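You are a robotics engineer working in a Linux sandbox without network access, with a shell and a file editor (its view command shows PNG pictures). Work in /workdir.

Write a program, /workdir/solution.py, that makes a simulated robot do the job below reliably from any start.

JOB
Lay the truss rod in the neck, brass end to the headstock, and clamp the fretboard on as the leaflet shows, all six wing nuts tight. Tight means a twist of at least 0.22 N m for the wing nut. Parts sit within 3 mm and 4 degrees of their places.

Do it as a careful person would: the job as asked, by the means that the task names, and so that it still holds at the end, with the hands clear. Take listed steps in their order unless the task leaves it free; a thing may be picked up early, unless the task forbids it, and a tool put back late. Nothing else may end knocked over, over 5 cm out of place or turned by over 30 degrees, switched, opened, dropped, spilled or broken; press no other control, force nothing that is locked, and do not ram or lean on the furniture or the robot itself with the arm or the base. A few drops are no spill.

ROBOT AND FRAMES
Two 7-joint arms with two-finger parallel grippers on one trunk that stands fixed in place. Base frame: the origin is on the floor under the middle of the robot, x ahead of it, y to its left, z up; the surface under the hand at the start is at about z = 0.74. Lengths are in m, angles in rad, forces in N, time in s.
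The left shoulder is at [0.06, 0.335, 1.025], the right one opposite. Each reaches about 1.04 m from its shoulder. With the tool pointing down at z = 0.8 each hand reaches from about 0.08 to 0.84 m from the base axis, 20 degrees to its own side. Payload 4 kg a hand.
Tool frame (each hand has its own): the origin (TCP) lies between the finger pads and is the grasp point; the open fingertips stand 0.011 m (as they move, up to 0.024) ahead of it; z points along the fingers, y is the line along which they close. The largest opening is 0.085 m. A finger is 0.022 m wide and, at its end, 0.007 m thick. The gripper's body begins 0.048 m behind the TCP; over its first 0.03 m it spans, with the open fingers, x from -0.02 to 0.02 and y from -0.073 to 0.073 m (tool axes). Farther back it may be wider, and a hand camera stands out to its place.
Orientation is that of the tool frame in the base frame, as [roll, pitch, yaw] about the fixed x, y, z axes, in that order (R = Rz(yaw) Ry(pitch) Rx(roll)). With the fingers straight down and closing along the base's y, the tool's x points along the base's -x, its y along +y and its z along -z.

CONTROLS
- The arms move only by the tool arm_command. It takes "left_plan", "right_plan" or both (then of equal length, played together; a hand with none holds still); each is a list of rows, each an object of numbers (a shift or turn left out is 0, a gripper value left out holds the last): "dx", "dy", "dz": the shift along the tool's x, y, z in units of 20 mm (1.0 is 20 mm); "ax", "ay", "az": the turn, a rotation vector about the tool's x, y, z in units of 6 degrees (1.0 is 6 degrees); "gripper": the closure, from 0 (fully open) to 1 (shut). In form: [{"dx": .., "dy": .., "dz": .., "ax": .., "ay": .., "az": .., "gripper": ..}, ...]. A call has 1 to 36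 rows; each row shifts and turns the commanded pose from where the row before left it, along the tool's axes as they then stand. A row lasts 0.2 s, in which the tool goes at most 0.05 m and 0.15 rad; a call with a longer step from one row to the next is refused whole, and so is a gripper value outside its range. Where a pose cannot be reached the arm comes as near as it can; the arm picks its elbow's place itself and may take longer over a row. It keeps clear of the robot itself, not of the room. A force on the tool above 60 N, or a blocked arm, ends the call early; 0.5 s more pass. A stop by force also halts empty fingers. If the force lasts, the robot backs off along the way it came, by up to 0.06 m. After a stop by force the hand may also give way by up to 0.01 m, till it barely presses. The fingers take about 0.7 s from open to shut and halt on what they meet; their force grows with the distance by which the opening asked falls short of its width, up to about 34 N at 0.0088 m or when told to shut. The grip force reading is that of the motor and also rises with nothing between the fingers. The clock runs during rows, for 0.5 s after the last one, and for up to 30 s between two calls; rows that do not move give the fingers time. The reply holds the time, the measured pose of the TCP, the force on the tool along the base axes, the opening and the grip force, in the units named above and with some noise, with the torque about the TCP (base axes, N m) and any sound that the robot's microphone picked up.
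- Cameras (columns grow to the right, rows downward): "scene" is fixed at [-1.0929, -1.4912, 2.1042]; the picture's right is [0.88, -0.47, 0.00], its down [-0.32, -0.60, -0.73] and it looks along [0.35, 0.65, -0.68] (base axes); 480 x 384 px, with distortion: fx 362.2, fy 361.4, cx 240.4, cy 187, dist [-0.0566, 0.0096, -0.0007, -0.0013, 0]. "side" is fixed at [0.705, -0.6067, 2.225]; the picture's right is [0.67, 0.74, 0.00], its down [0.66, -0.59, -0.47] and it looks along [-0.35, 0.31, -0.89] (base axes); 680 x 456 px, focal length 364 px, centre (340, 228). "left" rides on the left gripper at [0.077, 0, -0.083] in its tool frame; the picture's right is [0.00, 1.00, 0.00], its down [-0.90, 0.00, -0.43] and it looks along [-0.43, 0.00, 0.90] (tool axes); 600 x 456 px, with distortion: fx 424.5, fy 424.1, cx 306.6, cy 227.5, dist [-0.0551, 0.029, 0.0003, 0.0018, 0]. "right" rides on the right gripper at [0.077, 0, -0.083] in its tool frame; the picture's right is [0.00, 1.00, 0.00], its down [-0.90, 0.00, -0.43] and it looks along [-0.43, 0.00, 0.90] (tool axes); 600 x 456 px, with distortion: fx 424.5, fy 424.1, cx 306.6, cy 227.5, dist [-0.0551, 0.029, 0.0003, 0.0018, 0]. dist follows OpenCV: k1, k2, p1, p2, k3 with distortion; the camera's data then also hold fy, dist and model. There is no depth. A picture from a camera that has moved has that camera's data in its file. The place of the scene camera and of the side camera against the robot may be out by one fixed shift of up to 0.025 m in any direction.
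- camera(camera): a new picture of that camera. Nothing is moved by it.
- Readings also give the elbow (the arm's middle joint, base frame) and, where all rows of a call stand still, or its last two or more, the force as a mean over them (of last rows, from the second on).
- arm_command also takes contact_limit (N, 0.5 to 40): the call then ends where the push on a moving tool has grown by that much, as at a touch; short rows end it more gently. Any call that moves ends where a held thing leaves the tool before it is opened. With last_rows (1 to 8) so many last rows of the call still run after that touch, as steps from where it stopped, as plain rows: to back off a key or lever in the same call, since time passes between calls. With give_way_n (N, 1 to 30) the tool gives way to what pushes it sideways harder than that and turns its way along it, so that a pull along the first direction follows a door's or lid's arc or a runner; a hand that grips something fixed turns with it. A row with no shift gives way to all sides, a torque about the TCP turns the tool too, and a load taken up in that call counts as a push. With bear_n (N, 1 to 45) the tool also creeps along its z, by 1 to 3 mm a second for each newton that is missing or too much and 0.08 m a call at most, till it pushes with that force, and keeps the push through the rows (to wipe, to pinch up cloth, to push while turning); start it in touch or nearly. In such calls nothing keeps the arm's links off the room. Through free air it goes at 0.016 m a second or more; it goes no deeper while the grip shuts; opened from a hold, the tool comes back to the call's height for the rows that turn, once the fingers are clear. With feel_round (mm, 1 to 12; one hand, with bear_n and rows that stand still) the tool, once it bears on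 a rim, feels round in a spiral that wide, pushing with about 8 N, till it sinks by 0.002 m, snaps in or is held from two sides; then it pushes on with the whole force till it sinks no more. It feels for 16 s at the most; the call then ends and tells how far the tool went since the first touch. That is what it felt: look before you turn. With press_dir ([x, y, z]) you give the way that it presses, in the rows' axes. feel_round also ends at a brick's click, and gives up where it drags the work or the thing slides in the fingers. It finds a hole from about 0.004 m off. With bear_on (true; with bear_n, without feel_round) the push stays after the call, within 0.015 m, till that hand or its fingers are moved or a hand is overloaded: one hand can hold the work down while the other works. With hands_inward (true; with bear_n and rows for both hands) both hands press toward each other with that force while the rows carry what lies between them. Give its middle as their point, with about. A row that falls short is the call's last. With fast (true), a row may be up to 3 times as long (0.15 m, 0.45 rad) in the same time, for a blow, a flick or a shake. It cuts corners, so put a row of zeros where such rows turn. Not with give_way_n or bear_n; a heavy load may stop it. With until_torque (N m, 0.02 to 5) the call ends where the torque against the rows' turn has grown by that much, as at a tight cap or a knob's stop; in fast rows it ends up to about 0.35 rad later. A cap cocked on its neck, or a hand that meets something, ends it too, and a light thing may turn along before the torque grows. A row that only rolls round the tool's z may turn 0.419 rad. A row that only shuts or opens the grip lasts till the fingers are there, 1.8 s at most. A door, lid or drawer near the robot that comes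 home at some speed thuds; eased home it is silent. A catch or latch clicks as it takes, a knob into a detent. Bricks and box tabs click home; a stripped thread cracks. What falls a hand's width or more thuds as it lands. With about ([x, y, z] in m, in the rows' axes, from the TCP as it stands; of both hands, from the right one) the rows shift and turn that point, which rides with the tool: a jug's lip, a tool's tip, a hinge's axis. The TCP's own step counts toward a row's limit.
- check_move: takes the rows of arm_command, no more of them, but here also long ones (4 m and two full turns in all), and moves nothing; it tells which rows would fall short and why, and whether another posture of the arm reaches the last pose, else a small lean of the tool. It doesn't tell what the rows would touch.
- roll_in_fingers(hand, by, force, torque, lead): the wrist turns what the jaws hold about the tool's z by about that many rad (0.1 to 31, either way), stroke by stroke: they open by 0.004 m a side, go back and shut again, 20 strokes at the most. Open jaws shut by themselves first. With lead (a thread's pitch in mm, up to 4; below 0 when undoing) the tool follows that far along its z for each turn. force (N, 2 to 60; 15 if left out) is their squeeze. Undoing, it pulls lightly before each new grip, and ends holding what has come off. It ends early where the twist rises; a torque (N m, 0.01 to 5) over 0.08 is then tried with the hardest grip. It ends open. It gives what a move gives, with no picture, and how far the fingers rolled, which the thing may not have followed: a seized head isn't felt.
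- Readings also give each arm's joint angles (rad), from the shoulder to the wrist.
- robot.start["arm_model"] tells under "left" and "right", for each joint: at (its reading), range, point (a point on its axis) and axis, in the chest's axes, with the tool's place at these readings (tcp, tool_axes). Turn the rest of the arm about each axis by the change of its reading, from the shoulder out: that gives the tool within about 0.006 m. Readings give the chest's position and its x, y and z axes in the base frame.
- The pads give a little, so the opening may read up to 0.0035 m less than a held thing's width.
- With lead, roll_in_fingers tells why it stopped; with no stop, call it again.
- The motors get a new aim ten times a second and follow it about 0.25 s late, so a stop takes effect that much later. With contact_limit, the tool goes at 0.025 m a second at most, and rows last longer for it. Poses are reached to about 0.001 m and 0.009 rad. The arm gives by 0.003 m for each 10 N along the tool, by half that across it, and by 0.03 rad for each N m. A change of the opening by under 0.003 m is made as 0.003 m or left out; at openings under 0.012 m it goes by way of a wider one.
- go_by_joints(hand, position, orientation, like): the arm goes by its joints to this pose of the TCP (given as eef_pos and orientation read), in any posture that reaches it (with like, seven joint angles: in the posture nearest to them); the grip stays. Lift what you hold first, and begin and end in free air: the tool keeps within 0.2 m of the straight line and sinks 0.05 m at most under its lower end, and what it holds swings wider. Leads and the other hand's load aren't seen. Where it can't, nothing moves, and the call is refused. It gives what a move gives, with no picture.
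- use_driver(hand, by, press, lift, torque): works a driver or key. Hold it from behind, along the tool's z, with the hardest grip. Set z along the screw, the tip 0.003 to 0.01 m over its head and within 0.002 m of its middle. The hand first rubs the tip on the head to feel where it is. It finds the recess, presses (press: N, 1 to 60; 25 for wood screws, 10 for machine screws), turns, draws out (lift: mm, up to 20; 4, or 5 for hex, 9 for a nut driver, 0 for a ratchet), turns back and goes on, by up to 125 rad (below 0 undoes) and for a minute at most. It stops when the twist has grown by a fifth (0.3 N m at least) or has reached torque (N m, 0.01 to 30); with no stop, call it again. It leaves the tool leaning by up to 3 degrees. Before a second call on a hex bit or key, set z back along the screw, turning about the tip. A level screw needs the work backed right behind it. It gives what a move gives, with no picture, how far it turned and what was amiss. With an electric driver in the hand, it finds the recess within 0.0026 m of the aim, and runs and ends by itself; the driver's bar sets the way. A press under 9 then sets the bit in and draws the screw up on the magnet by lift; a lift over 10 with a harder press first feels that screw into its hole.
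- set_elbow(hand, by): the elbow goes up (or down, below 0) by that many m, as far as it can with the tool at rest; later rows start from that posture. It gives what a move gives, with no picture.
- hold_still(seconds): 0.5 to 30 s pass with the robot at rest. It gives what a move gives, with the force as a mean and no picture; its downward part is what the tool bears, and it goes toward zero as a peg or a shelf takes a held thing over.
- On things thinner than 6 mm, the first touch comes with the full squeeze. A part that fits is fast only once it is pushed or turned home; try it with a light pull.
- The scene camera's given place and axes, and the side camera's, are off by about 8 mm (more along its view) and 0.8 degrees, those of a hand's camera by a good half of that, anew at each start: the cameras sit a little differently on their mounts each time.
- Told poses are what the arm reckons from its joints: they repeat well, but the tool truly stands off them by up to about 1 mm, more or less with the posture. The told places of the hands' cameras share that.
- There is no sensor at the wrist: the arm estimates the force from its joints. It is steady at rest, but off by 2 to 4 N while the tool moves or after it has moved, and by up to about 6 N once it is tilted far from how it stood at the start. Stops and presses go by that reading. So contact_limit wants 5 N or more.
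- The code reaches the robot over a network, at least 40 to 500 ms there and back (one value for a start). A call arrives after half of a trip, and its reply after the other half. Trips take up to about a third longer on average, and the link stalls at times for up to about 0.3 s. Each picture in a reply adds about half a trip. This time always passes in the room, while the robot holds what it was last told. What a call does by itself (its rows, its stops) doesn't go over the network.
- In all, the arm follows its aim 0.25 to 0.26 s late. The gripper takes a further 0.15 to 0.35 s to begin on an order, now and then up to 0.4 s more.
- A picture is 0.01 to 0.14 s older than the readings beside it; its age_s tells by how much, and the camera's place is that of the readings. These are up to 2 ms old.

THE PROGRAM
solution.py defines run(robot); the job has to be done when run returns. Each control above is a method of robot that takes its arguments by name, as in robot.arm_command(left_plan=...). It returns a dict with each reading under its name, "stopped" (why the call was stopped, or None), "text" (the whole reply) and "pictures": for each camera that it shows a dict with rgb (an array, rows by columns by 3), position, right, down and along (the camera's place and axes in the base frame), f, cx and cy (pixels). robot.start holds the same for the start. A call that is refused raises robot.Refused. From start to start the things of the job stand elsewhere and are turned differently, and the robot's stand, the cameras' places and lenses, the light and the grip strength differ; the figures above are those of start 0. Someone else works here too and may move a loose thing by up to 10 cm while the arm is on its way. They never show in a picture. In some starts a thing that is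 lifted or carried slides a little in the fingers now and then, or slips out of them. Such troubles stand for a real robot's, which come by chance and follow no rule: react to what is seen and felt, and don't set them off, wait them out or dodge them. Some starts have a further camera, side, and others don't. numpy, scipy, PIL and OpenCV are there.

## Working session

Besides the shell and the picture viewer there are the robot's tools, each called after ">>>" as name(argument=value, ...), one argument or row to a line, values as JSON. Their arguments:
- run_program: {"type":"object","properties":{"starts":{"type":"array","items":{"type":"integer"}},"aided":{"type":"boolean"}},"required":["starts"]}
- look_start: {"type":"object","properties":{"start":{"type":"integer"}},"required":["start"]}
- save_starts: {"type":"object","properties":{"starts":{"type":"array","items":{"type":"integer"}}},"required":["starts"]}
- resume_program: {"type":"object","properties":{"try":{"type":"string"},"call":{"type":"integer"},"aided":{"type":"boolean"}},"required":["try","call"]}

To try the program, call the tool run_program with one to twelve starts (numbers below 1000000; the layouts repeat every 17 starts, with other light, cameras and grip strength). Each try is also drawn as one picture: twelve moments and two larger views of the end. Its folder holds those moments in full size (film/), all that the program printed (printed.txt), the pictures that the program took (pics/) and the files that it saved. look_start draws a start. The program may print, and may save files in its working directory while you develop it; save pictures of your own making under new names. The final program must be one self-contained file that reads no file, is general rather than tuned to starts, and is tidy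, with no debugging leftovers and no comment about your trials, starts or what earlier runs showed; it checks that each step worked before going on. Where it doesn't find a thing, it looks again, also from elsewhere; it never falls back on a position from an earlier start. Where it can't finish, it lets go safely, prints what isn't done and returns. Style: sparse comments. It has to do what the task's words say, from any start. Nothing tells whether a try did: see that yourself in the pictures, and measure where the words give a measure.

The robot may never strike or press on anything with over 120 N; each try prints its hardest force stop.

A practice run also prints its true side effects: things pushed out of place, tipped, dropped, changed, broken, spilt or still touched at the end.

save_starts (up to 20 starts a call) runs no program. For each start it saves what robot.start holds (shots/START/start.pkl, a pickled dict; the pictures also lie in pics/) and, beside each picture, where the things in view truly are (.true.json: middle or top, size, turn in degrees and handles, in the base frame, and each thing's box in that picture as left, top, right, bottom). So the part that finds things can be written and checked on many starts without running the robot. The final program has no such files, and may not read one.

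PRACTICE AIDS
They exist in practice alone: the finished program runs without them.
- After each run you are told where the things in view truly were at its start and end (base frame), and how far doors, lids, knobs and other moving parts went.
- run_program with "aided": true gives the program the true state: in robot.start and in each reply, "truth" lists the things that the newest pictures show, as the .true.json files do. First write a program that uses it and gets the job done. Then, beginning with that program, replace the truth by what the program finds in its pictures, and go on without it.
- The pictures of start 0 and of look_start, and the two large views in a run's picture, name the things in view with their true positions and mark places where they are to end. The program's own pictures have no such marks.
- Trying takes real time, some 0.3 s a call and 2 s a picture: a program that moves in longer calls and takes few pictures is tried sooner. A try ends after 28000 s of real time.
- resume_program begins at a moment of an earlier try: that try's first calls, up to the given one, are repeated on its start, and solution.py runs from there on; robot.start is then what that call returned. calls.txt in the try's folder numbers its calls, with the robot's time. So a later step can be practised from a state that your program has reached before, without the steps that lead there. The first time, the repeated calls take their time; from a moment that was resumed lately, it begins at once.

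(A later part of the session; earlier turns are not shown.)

```bash
cd /workdir && sed -n 1641,2198p solution.py
```

```text
        self.things = [other for other in self.things if other not in twins]
        return True

    def find(self, thing):
        if not self.locate(thing):
            raise Trouble(f"the {thing.part.name} is not where it was")

    def take(self, thing, plan):
        arm, grip, part = plan.arm, plan.grip, thing.part
        self.clear_for(arm)
        self.missed.append(grip.pose)
        self.travel(arm, plan.hover, opening=grip.opening)
        views, cover, middle = [arm.look()], self.cover(thing), frame(thing.middle)
        starts = thing.pose, search(views, part.edges, thing.pose, (4, 4, 0, 0, 0, 0), cover, middle)
        fits = [refine(views, part.edges, start, (1, 1, 0.3, 0, 0, 0.02), cover, (6, 3, 2), middle) for start in starts]
        pose, share = best(fits, 0.15)
        if share < 0.35:
            raise Trouble(f"the {part.name} has moved")
        target, thing.pose = pose @ inv(thing.pose) @ grip.pose, pose
        near = shifted(target, (plan.hover - grip.pose)[:3, 3] * 0.2)
        if arm.play(arm.route([near], step=15) + arm.line(near, target, step=4), contact_limit=14):
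            arm.move(plan.hover)
            raise Trouble(f"the fingers met something on their way to the {part.name}")
        if grip.pinch.grazes:
            arm.feel(-Z * 6, step=0.5)
        arm.jaws(0)
        if not grip.pinch.width - grip.pinch.play < arm.opening < grip.pinch.width + 4:
            width = arm.opening
            arm.jaws(grip.opening)
            arm.move(plan.hover)
            raise Trouble(f"the jaws closed to {width:.0f} mm on the {part.name}")
        self.missed.pop()
        thing.taken = True
        arm.load, arm.in_hand = thing, lined_up(inv(arm.tool) @ target @ grip.in_hand, grip.pinch)
        arm.origin = arm.tool @ arm.in_hand
        self.rise(arm)

    def rise(self, arm, step=15):
        """Take the hand straight up, or back along its own axis where the leaflet leans over it."""
        leaflet, clouds, up = Obstacles(self.leaflet), arm.clouds(arm.opening), shifted(arm.aim, Z * HOVER)
        need = leaflet.gap(clouds, arm.aim, 12) - 1
        free = all(leaflet.gap(clouds, pose) > need for pose in arm.route([up], step=8))
        arm.move(up if free else arm.aim @ frame(-Z * HOVER), step=step)

    def fit_load(self, arm, views):
        """A load may have slid or tipped between the pads, or not have come quite into line with them."""
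        thing, part = arm.load, arm.load.part
        hidden = arm.boxes[:2] + [box.placed(self.jig) for box in STUD_BOXES]
        pads, turn = arm.tool @ frame(Z * (fingertip(arm.opening) - 4)), min(14 / norm(part.cloud).max(), 0.4)
        starts = thing.pose, search(views, part.edges, thing.pose, (9, 0, 9, 0, turn, 0), hidden, pads)
        spread = 2, 0.3, 2, 0.003, turn / 2, 0.004
        in_line = best((refine(views, part.edges, start, spread, hidden, about=pads) for start in starts), 0.05)
        if part is not BAR:
            return in_line
        level = frame(pads[:3, 3], thing.pose[:3, :3])
        start = search(views, part.edges, thing.pose, (4, 2, 0, 0, 0, 0.1), hidden, level)
        return best([in_line, refine(views, part.edges, start, (2, 1, 2, 0.03, 0.1, 0.05), hidden, about=level)], 0.12)

    def measure(self, arm, closely=False):
        """Returns how far a load has slid in the hand. The other hand looks as well if it has, or if it is long."""
        thing, part, other = arm.load, arm.load.part, self.arms[arm is self.left]
        views = [arm.look()]
        if part.long:
            end = carry(thing.pose, X * 190 * np.sign(-arm.side * thing.pose[1, 0]))
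            views += self.inspect(other, end, 170, (0.75, 0), [thing])
        else:
            pose, share = self.fit_load(arm, views)
            if share > 0.45 and part.apart(pose, thing.pose) < 2.2 and not closely:
                return 0
            views += self.inspect(other, thing.middle, 200, (0.9,), [thing], arm.tool[:3, 0])
        pose, share = self.fit_load(arm, views)
        if share < 0.35:
            raise Trouble(f"the {part.name} is not seen in the hand")
        slid = part.apart(pose, thing.pose)
        thing.pose, arm.in_hand = pose, inv(arm.tool) @ pose
        return slid

    def lower(self, arm, goal, entry):
        """Lower a load over pins or into a hole that it meets at the height entry. Returns whether it went down."""
        part, tool = arm.load.part, goal @ inv(arm.in_hand)
        floor = carry(goal, part.cloud)[:, 2].min() + entry * (part is PIN)
        short = max(0, floor + 1 - carry(tool, hand_clouds(round(arm.opening))[0])[:, 2].min())
        arm.move(shifted(tool, Z * (entry + 3)), step=5)
        if part.long:
            arm.square_up(shifted(tool, Z * (entry + 3)))
        arm.slide([-Z * 2, -Z * 4, *(rot(Z * 1.25 * k) @ X * 0.9 - Z * (4 + 0.25 * k) for k in range(10)), -Z * 6.5])
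        arm.feel(-Z * max(entry - 2.5 - short, 1), 8)
        for width in (2, 4):
            if arm.tool[2, 3] - tool[2, 3] > short + 0.25 * entry:
                arm.feel_round(width)
        if arm.tool[2, 3] - tool[2, 3] > short + 0.25 * entry:
            return False
        # A long part that rests on one pin tips in the fingers with hardly any force.
        return not part.long or part.apart(self.fit_load(arm, [arm.look()])[0], goal) < entry - 2

    def let_go(self, arm):
        arm.jaws(min(arm.opening + 9, OPEN))
        arm.load = None
        self.rise(arm, 20)

    def set_down(self, arm, goal):
        tool = goal @ inv(arm.in_hand)
        self.clear_for(arm)
        self.travel(arm, shifted(tool, Z * 30))
        if arm.load.part is PIN and abs(goal[2, 2]) > 0.9:
            self.lower(arm, goal, 11)
        else:
            arm.move(shifted(tool, Z * 12), step=12)
            arm.feel(-Z * 16)
        self.let_go(arm)

    def resting(self, thing, lie=np.eye(4), count=3):
        """Poses of a thing, lying that way, at the clearest places on the bench between the robot and the jig."""
        around = Obstacles(self.boxes([thing])[1:])
        spots = np.array([(self.jig[0, 3] - x, y, self.level)
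                          for x in range(120, 221, 20) for y in range(-300, 301, 25)])
        gaps = around.distances(spots + Z * 5).min(0)
        cost = np.abs(spots[:, 1]) / 150 + np.abs(spots[:, 0] - 390) / 150 + 3 * np.maximum(1 - gaps / 90, 0)
        chosen = []
        for spot in spots[np.argsort(cost)]:
            if all(norm(spot - other) > 70 for other in chosen):
                chosen.append(spot)
        lie = shifted(lie, Z * (1.5 - carry(lie, thing.part.cloud)[:, 2].min()))
        poses = [flat(*spot, yaw * DEG) @ lie for spot in chosen[:count] for yaw in range(0, 360, 30)]
        return [pose for pose in poses if around.gap([thing.part.cloud], pose) > 6]

    def plan_aside(self, thing):
        """Plan to set a thing down in front of the jig. A nut is stood up, or laid so that this can be done next."""
        if thing.part is PIN:
            return self.plan(thing, self.resting(thing, PIN_LYING))
        upright = self.resting(thing)
        plan = self.plan(thing, upright)
        if plan or thing.part is not NUT:
            return plan
        lying = self.resting(thing, frame(Y * 10, rot(X * np.pi / 2)), 2)
        rolled = flat(0, 0, 0, 20 * DEG)
        later = [(plan.cost, k) for k, pose in enumerate(lying)
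                 for plan in [self.plan(thing, upright, BY_TIPS[1:], start=shifted(pose, -Z * 1.5) @ rolled)] if plan]
        turned = frame(Z * 10, rot(Z * np.pi)) @ frame(-Z * 10)
        # One that stands on its wings is set down aslant, so that it comes to lie.
        as_it_is = frame(axes=thing.pose[:3, :3] @ rot(X * 30 * DEG * (tilt_of(thing.pose) > 160 * DEG)))
        choices = [[lying[k], lying[k] @ turned] for _, k in sorted(later)[:4]] + [self.resting(thing, as_it_is)]
        pinches = NUT.pinches + rough_pinches(thing)
        return next(filter(None, (self.plan(thing, goals, pinches) for goals in choices)), None)

    def riders(self, thing):
        """A thing and what stands on it."""
        return [other for other in self.things
                if other is thing or thing.part is BOARD and above(thing.boxes[0], other.middle)]

    def push_ways(self, thing, lengths, sake=None):
        """Shifts that would topple a block or bring a thing to a better place, or give another room, the best first."""
        others, cloud = self.boxes(self.riders(thing)), [carry(thing.pose, thing.part.cloud) + Z * 2]
        around, walls = Obstacles(others), Obstacles(thing.boxes if sake else others[1:])
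        room = min(around.gap(cloud, frame()), 0)

        def worth(way):
            place = sake.middle - way if sake else thing.middle + way
            topples = 40 * abs(unit(way) @ thing.pose[:3, 2]) * (thing.part in BLOCKS)
            return min(walls.distances(place[None]).min(), 70) - max(place[0] - 740, 0) / 2 + topples

        ways = [rot(Z * yaw * DEG) @ X * far for yaw in range(0, 360, 15) for far in lengths]
        ways = [way for way in ways if all(around.gap(cloud, frame(way * k / 4)) > room - k for k in range(1, 5))]
        return sorted((way for way in ways if worth(way) > worth(0 * X) + (12 if sake else 3)), key=worth, reverse=True)

    def plan_push(self, thing):
        """The poses between which shut fingers push a thing clear or over, or None."""
        others, middle, hand = self.boxes([thing]), thing.middle, hand_clouds(0)
        around, with_it, fingers = Obstacles(others), Obstacles(others + thing.boxes), Obstacles(finger_boxes(0)[:4])
        arm, cloud, stances = self.nearest(middle), carry(thing.pose, thing.part.cloud), []
        for lean, aside in [(0, 0), *itertools.product((20, 35, 50), (0, -30, 30, -50, 50))]:
            for twist in range(-120, 121, 30):
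                axes = hand_axes(arm.bearing(middle) + twist * DEG, lean * DEG, arm.bearing(middle) + aside * DEG)
                tips = hand[0] @ axes.T
                if arm.reaches(frame(middle - axes[:, 2] * fingertip(0), axes), 0.5):
                    stances.append((axes, tips[tips[:, 2] < tips[:, 2].min() + 10]))
        ways = self.push_ways(thing, (20, 45)) + self.push_ways(thing, (80,))
        besides, rises = (0, -7, 7, -13, 13), (2, 7, 11)
        if thing.part in BLOCKS:
            besides, rises = (0, -45, 45), (0.65 * np.ptp(cloud[:, 2]),)
        for beside, way, (axes, tips), rise in itertools.product(besides, ways, stances, rises):
            along = unit(way)
            behind = np.max((middle - cloud) @ along) + np.max((tips - tips.mean(0)) @ along)
            place = np.r_[(middle - tips.mean(0))[:2], cloud[:, 2].min() + rise - tips[:, 2].min()]
            start = frame(place + np.cross(Z, along) * beside - along * (behind + 4), axes)
            end = shifted(start, way + along * 9)
            swept = (carry(inv(start), cloud - along * far) for far in (10, 16, 22))
            if (min(fingers.distances(points).min() for points in swept) < -2.4
                    and all(with_it.gap(hand, shifted(start, Z * HOVER * k / 6), 2) > 1.2 for k in range(7))
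                    and all(arm.reaches(shifted(pose, Z * z)) for pose in (start, end) for z in (0, HOVER))
                    and all(around.gap(hand, pose, 2) > 1.2 for pose in arm.line(start, end, 8))
                    and around.gap(hand, shifted(end, Z * 20), 2) > 1.2):
                return start, end
        return None

    def push_clear(self, thing):
        """Returns whether there was a way to push a thing out of a tight spot, or a block off its edge."""
        arm, poses = self.nearest(thing.middle), self.plan_push(thing)
        if poses:
            start, end = poses
            self.clear_for(arm)
            self.travel(arm, shifted(start, Z * HOVER), opening=0)
            if not arm.play(arm.route([start], step=5), contact_limit=8):
                arm.play(arm.route([end], step=4), contact_limit=8)
            arm.move(shifted(arm.aim, unit((start - end)[:3, 3]) * 3), shifted(arm.aim, Z * HOVER), step=15)
            thing.pose, thing.vague = shifted(thing.pose, (end - start)[:3, 3] * 0.7), thing.part not in BLOCKS
        return bool(poses)

    def drag(self, thing, sake=None):
        """Returns whether there was a way to drag a flat thing a little aside, with shut fingers bearing on it."""
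        arm, hand, around = self.nearest(thing.middle), hand_clouds(0), Obstacles(self.boxes([thing]))
        with_it, stays = Obstacles(self.boxes()), thing.part is BOARD
        ways = [way for way in self.push_ways(thing, (20,), sake) if norm(self.board_shift + way) * stays < 42]
        for way, x, yaw in itertools.product(ways, (0, -28, 28), range(0, 360, 30)):
            start = frame(carry(thing.pose, X * x) + Z * fingertip(0), hand_axes(yaw * DEG))
            poses = [shifted(start, way * k / 4 + Z * z) for k in range(5) for z in (0, HOVER)]
            if (with_it.gap(hand, shifted(start, Z * 5)) > 3
                    and all(arm.reaches(pose) and around.gap(hand, pose) > 2 for pose in poses)):
                self.clear_for(arm)
                self.travel(arm, shifted(start, Z * HOVER), opening=0)
                arm.move(shifted(start, Z * 8), step=12)
                arm.feel(-Z * 14)
                arm.slide([way * k / 8 for k in range(1, 9)], bear_n=8)
                arm.move(shifted(arm.aim, Z * HOVER), step=15)
                self.board_shift = self.board_shift + way * stays
                for other in self.riders(thing):
                    other.pose = shifted(other.pose, way * 0.9)
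                self.locate(thing)
                return True
        return False

    def neighbours(self, thing, within):
        """The loose things near a thing, the nearest first."""
        cloud = carry(thing.pose, thing.part.cloud)
        gaps = {other: Obstacles(other.boxes).distances(cloud).min() for other in self.things
                if other.part is not PIN and not other.fitted and thing not in self.riders(other)}
        return sorted((other for other in gaps if gaps[other] < within), key=gaps.get)

    def make_room(self, thing):
        """Returns whether a thing that is hemmed in, or a neighbour of it, could be moved."""
        small = [other for other in self.neighbours(thing, 25) if other.part in (NUT, BAR)]
        if any(self.set_aside(other, other is not thing) for other in [thing, *small]):
            return True
        if thing.part not in (NUT, PIN):
            return self.drag(thing) or thing.part in BLOCKS and self.push_clear(thing)
        large = [other for other in self.neighbours(thing, 18) if other.part in (BOARD, CAUL)]
        return any(self.drag(other, thing) for other in large) or self.push_clear(thing)

    def prepare(self, thing, make_plan):
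        """Make a plan to take a thing. If there is none, it is set down in a better place, or its neighbours are."""
        for _ in range(7):
            self.find(thing)
            for other in self.neighbours(thing, 25):
                if other.vague and other in self.things and not self.locate(other):
                    self.things.remove(other)
            on_top = [other for other in self.neighbours(thing, 2)
                      if other.middle[2] > thing.middle[2] + 8 and thing.part is not PIN]
            plan = None if on_top else make_plan()
            if plan:
                return plan
            uncovered = any(self.set_aside(other, True) for other in on_top if other.part is not BOARD)
            if not (uncovered or self.make_room(thing)):
                break
        raise Trouble(f"the {thing.part.name} can't be taken where it lies")

    def set_aside(self, thing, look):
        if look:
            self.find(thing)
        plan = self.plan_aside(thing)
        if plan:
            self.take(thing, plan)
            self.set_down(plan.arm, plan.goal)
        return bool(plan)

    def put_back(self, arm):
        """Set a load down where it was taken. Should that fail, the next try is made in front of the jig."""
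        place = arm.origin
        others = self.resting(arm.load, frame(axes=place[:3, :3]))
        arm.origin = min(others, key=lambda pose: arm.strain(pose @ inv(arm.in_hand)), default=place)
        self.set_down(arm, place)

    def unload(self, arm):
        """Put back what a hand holds, unless that is stuck, and take the hand up and away from it."""
        low = arm.tool[2, 3] < self.level + 180
        if arm.load:
            arm.jaws(0)
        if arm.load and arm.opening > 2 and (not low or arm.feel(Z * 20, 15, 2) > 10):
            self.put_back(arm)
        elif low:
            with contextlib.suppress(Trouble):
                self.let_go(arm)
        arm.load = None


# ---------------------------------------------------------------- the job

# A nut counts as tight at this twist (N m; the reading is rough), or where its wings pry the jaws this far open.
TIGHT, PRIED = 0.7, 17.6


class Job(Handler):
    def __init__(self, robot):
        super().__init__(robot)
        self.tried, self.offered = [], None

    def on_neck(self, x, y, z, pitch=0.0, yaw=0.0):
        return self.jig @ frame((x, y, z), rot(Z * yaw) @ rot(Y * pitch))

    def choose(self, part, place):
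        """The loose part that lies nearest to a place, of those that have been tried least often."""
        def rank(thing):
            tries = sum(kind is part and norm(thing.middle - spot) < 20 for kind, spot in self.tried)
            return tries, part is PIN and thing.vague and not thing.taken, norm(thing.middle - place)

        thing = min(self.loose(part), key=rank, default=None)
        if thing is None:
            raise Trouble(f"no loose {part.name} is to be seen")
        self.tried.append((part, thing.middle))
        return thing

    def fetch(self, part, goals, height, drop=1.5):
        """Take a part and hold it at that height over the goal that suits best. The fingers stop short by drop."""
        goals = [shifted(self.jig @ goal, Z * drop) for goal in goals]
        thing = self.choose(part, goals[0][:3, 3])
        plan = self.prepare(thing, lambda: self.plan(thing, goals))
        self.take(thing, plan)
        goal = shifted(plan.goal, -Z * drop)
        self.offered = thing, goal
        self.travel(plan.arm, shifted(goal, Z * height) @ inv(plan.arm.in_hand))
        return plan.arm, goal

    def put(self, part, goals, entry, drop=1.5):
        """Put a part onto its pins or into its hole, which it meets at the height entry over its goal."""
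        arm, goal = self.fetch(part, goals, entry + 10, drop)
        for again in range(3):
            self.measure(arm, again)
            if self.lower(arm, goal, entry):
                return self.leave(arm, goal)
            arm.move(shifted(goal, Z * (entry + 10)) @ inv(arm.in_hand), step=5)
        raise Trouble(f"the {part.name} does not go down")

    def leave(self, arm, goal):
        thing = arm.load
        self.let_go(arm)
        if not self.seated(thing, goal, 0.6):
            raise Trouble(f"the {thing.part.name} does not lie in its place")

    def seated(self, thing, goal, slant):
        """Look from the side whether a thing lies in its place."""
        part, point, expected = thing.part, goal[:3, 3], goal
        lay, thing.pose = thing.pose, goal
        distance, across = (380, self.jig[:3, 0]) if part.long else (200, 0 * X)
        views = self.inspect(self.nearest(point), point, distance, (slant,), [thing], across)
        studs = [box.placed(self.jig) for box in STUD_BOXES]
        if part.long:
            # From this far the whole picture may be off by a few mm.
            marks, place = (NECK, self.jig) if part is ROD else (part.edges, goal)
            found = search(views, marks, place, (6, 2, 0, 0, 0, 0), studs, self.jig)
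            expected = refine(views, marks, found, (2, 1, 0, 0, 0, 0.002), studs, (3, 2))[0] @ inv(place) @ goal
        hidden = studs + [box.placed(shifted(self.jig, -Z * 3.5)) for box in JIG_BOXES]
        pose, share = refine(views, part.edges, expected, (1, 0.5, 3, 0.002, 0.01, 0.003), hidden)
        off = carry(pose, part.cloud) - carry(expected, part.cloud)
        seen = share > (0.7 if part in (FRETBOARD, CAUL) else 0.4)  # what lies under these has much the same outline
        thing.fitted = seen and norm(off[:, :2]).max() < 3 and -5 < off[:, 2].min() and off[:, 2].max() < 3
        thing.pose = goal if thing.fitted else lay
        if len(self.fitted(PIN)) == 2:
            self.things = [other for other in self.things if other not in self.loose(PIN)]
        return thing.fitted

    def lay_rod(self):
        arm, goal = self.fetch(ROD, [frame(X * np.mean(CHANNEL[:2]))], 24, 9)
        self.measure(arm)

        def tool(x, z, pitch):
            return self.on_neck(CHANNEL[0] + x, 0, z, -pitch * DEG) @ frame((212.5, 0, 9)) @ inv(arm.in_hand)

        arm.move(tool(5, 3, 1.5), step=5)
        arm.square_up(tool(5, 3, 1.5))
        along, across = self.jig[:3, :2].T
        arm.slide([across * y - Z * z for y, z in ((0, 2), (0, 4), (1, 5), (0, 5), (-1, 5), (-1, 6), (0, 6), (0, 7))])
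        arm.slide([-along * x for x in (2, 4, 5, 6)])
        arm.play([shifted(tool(-0.5, -4, pitch), across * y)
                  for pitch, y in zip(np.linspace(1.4, 0.2, 12), itertools.cycle((0, 0.8, 0, -0.8)))], contact_limit=10)
        arm.feel(-Z * 2.5)
        self.leave(arm, goal)

    def start_nut(self, stud):
        """Stand a nut up, put it on a stud and turn it till it has taken the thread."""
        top = carry(self.jig, stud)
        arm, nut = self.nearest(top), self.choose(NUT, top)
        goals = [self.on_neck(*stud, yaw=yaw * DEG) for yaw in range(0, 360, 30)]
        plan = self.prepare(nut, lambda: tilt_of(nut.pose) < 0.1 and self.plan(nut, goals, [BY_HUB], [arm], DEG))
        self.take(nut, plan)
        axes = hand_axes(arm.bearing(top) + 2.55)
        tool = frame(top - axes @ arm.in_hand[:3, 3], axes)
        self.travel(arm, shifted(tool, Z * 15))
        if self.measure(arm) > 2.5:
            raise Trouble("a wing nut has slid in the fingers")
        self.clear_for(arm)
        arm.move(frame(top + Z * 3 - axes @ arm.in_hand[:3, 3], axes), step=5)
        arm.feel(-Z * 9, 8)
        if nut.pose[2, 3] - top[2] > -2:
            arm.feel_round(2)
        first = heading(arm.tool)
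        arm.play(arm.turning(5.1, 0.3, nut.pose[:3, 3]), bear_n=6)
        height, turned = nut.pose[2, 3], (first - heading(arm.tool)) % (2 * np.pi)
        arm.slide([Z * z for z in (1, 2, 3, 4, 4)])
        if nut.pose[2, 3] > height + 2:
            raise Trouble("a wing nut does not take the thread")
        arm.slide([-Z * 2.5] * 2)
        arm.load, nut.fitted = None, True
        nut.pose = flat(*top[:2], top[2] - LEAD_IN - PITCH * turned / (2 * np.pi), heading(nut.pose))
        return nut

    def nut_on(self, stud):
        return next((nut for nut in self.fitted(NUT) if norm(nut.middle - carry(self.jig, stud)) < 25), None)

    def fit_on_stud(self, views, nut):
        seat = self.jig[2, 3] + BAR_TOP
        starts = [flat(*nut.pose[:2, 3], seat + z, yaw * DEG) for z in (1, 4, 7) for yaw in range(0, 180, 12)]
        return best(refine(views, NUT_EDGES, start, (1, 1, 2, 0, 0, 0.1)) for start in starts)

    def review(self, nut):
        """Look whether a nut is still on its stud, and how it stands there."""
        views = self.inspect(self.nearest(nut.middle), nut.middle, 180, (0, 0.6), [nut])
        pose, share = self.fit_on_stud(views, nut)
        if share > 0.5:
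            nut.pose = find_wings(views, pose)
        elif views:
            self.things.remove(nut)

    def stroke(self, nut, pace):
        """Take a nut on its stud by the hub and turn it by up to half a turn. Returns whether it is tight."""
        arm, seat = self.nearest(nut.middle), self.jig[2, 3] + BAR_TOP
        bearing = arm.bearing(nut.middle)
        ahead = 1.0 + wrap(heading(nut.pose) - bearing - 1.0, np.pi)
        tool = frame(carry(nut.pose, Z * (2.5 + fingertip(BY_HUB.width))), hand_axes(bearing + ahead))
        if norm(arm.aim[:3, 3] - tool[:3, 3]) > 6:
            self.clear_for(arm)
            self.travel(arm, shifted(tool, Z * 25), opening=50)
            arm.move(tool, step=8)
        poses = [arm.aim, *arm.turning(-arm.side * (arm.twist(arm.aim) - arm.twist(tool))), tool]
        arm.play([*poses, tool], [50] * len(poses) + [0])
        if not 12 < arm.opening < 30:
            self.release(nut)
            self.review(nut)
            raise Trouble("the jaws do not get hold of a wing nut on its stud")
        idle = max(arm.torque, 0)

        def turned():
            return wrap(heading(tool) - heading(arm.tool) - 2) + 2

        def tight():
            return arm.torque > idle + TIGHT or arm.opening > PRIED

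        if not tight() and arm.play(arm.turning(min(np.pi, ahead + 2.4), pace), until_torque=0.5):
            for _ in range(12):
                if tight() or turned() > ahead + 2.5:
                    break
                arm.play(arm.turning(0.045))
        height = max(nut.pose[2, 3] - PITCH * turned() / (2 * np.pi), seat)
        nut.pose = flat(*nut.pose[:2, 3], height, heading(arm.tool) + 0.47 * tight())
        return tight()

    def release(self, nut):
        arm = self.nearest(nut.middle)
        arm.jaws(50)
        arm.move(shifted(arm.aim, Z * 25))

    def run_down(self, stud):
        """Screw a nut down till it is just clear of its bar, so that the bar stays level."""
        nut = self.nut_on(stud) or self.start_nut(stud)
        for _ in range(14):
            if nut.pose[2, 3] < self.jig[2, 3] + BAR_TOP + PITCH or self.stroke(nut, 0.39):
                break
        self.release(nut)

    def tighten(self, stud):
        if not self.nut_on(stud):
            self.run_down(stud)
        nut = self.nut_on(stud)
        tight = any(self.stroke(nut, 0.09) for _ in range(12))
        self.release(nut)
        if not tight:
            raise Trouble("a wing nut does not get tight")

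    def check_clamp(self):
        """Look the clamp over. A nut that is not plainly seen on its stud is tried again by hand."""
        middle = carry(self.jig, Z * BAR_TOP)
        views = self.inspect(self.nearest(middle), middle, 350, skip=self.things)
        for stud in STUDS:
            nut = self.nut_on(stud)
            if not nut or self.fit_on_stud(views, nut)[1] < 0.65:
                self.tighten(stud)

    def steps(self):
        step = functools.partial

        def places(point, yaws):
            return [flat(*point, yaw * DEG) for yaw in yaws]

        yield "finding the jig and the parts", self.set_up
        yield "laying the truss rod", self.lay_rod
        for hole in PIN_HOLES:
            upright = places(hole + Z * PIN_TOP, range(0, 360, 15))
            goals = [goal @ end for goal in upright for end in (np.eye(4), PIN_FLIP)]
            yield "setting the locating pins", step(self.put, PIN, goals, 30 - PIN_TOP, 3.5)
        yield "laying the fretboard", step(self.put, FRETBOARD, places(Z * 6, [0]), PIN_TOP, 8)
        yield "laying the caul", step(self.put, CAUL, places(Z * 30, [0, 180]), PIN_TOP - 6)
        for x in STUDS[::2, 0]:
            yield "laying the clamp bars", step(self.put, BAR, places((x, 0, BAR_TOP), [90, -90]), STUD_TOP - 30)
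        for stud in STUDS:
            yield "screwing on the wing nuts", step(self.run_down, stud)
        for stud in STUDS[[3, 2, 1, 0, 5, 4, 3, 2, 1, 0]]:
            yield "tightening the wing nuts", step(self.tighten, stud)
        yield "checking the clamp", self.check_clamp

    def recover(self):
        """Empty the hands and look again. Returns whether the part that was let go last lies in its place after all."""
        offered, self.offered = not (self.left.load or self.right.load) and self.offered, None
        for arm in self.arms:
            self.unload(arm)
        if offered and self.seated(*offered, 0.3):
            return True
        if self.bench:
            self.take_stock(self.survey())
        return False

    def attempt(self, step, tries=12):
        """Returns whether the step got done."""
        self.offered = None
        for again in range(tries):
            try:
                if not (again and self.recover()):
                    step()
                return True
            except SETBACKS as trouble:
                print(f"Setback: {trouble}.")
        return False

    def withdraw(self):
        for arm in self.arms:
            with contextlib.suppress(*SETBACKS):
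                self.unload(arm)
            with contextlib.suppress(*SETBACKS):
                if arm.load:
                    arm.feel(Z * (self.level - arm.tool[2, 3]), 8, 4)
                    self.let_go(arm)
                self.park(arm)


def run(robot):
    job = Job(robot)
    steps = list(job.steps())
    while steps and job.attempt(steps[0][1]):
        steps.pop(0)
    job.withdraw()
    print(f"Not done: {', '.join(dict.fromkeys(name for name, _ in steps))}." if steps else "Done.")
```

```bash
cd /workdir && cp solution.py data/final_089.py && md5sum solution.py
```

```text
2fbd1b1c3152c58b6238eca74a7eff22  solution.py
```

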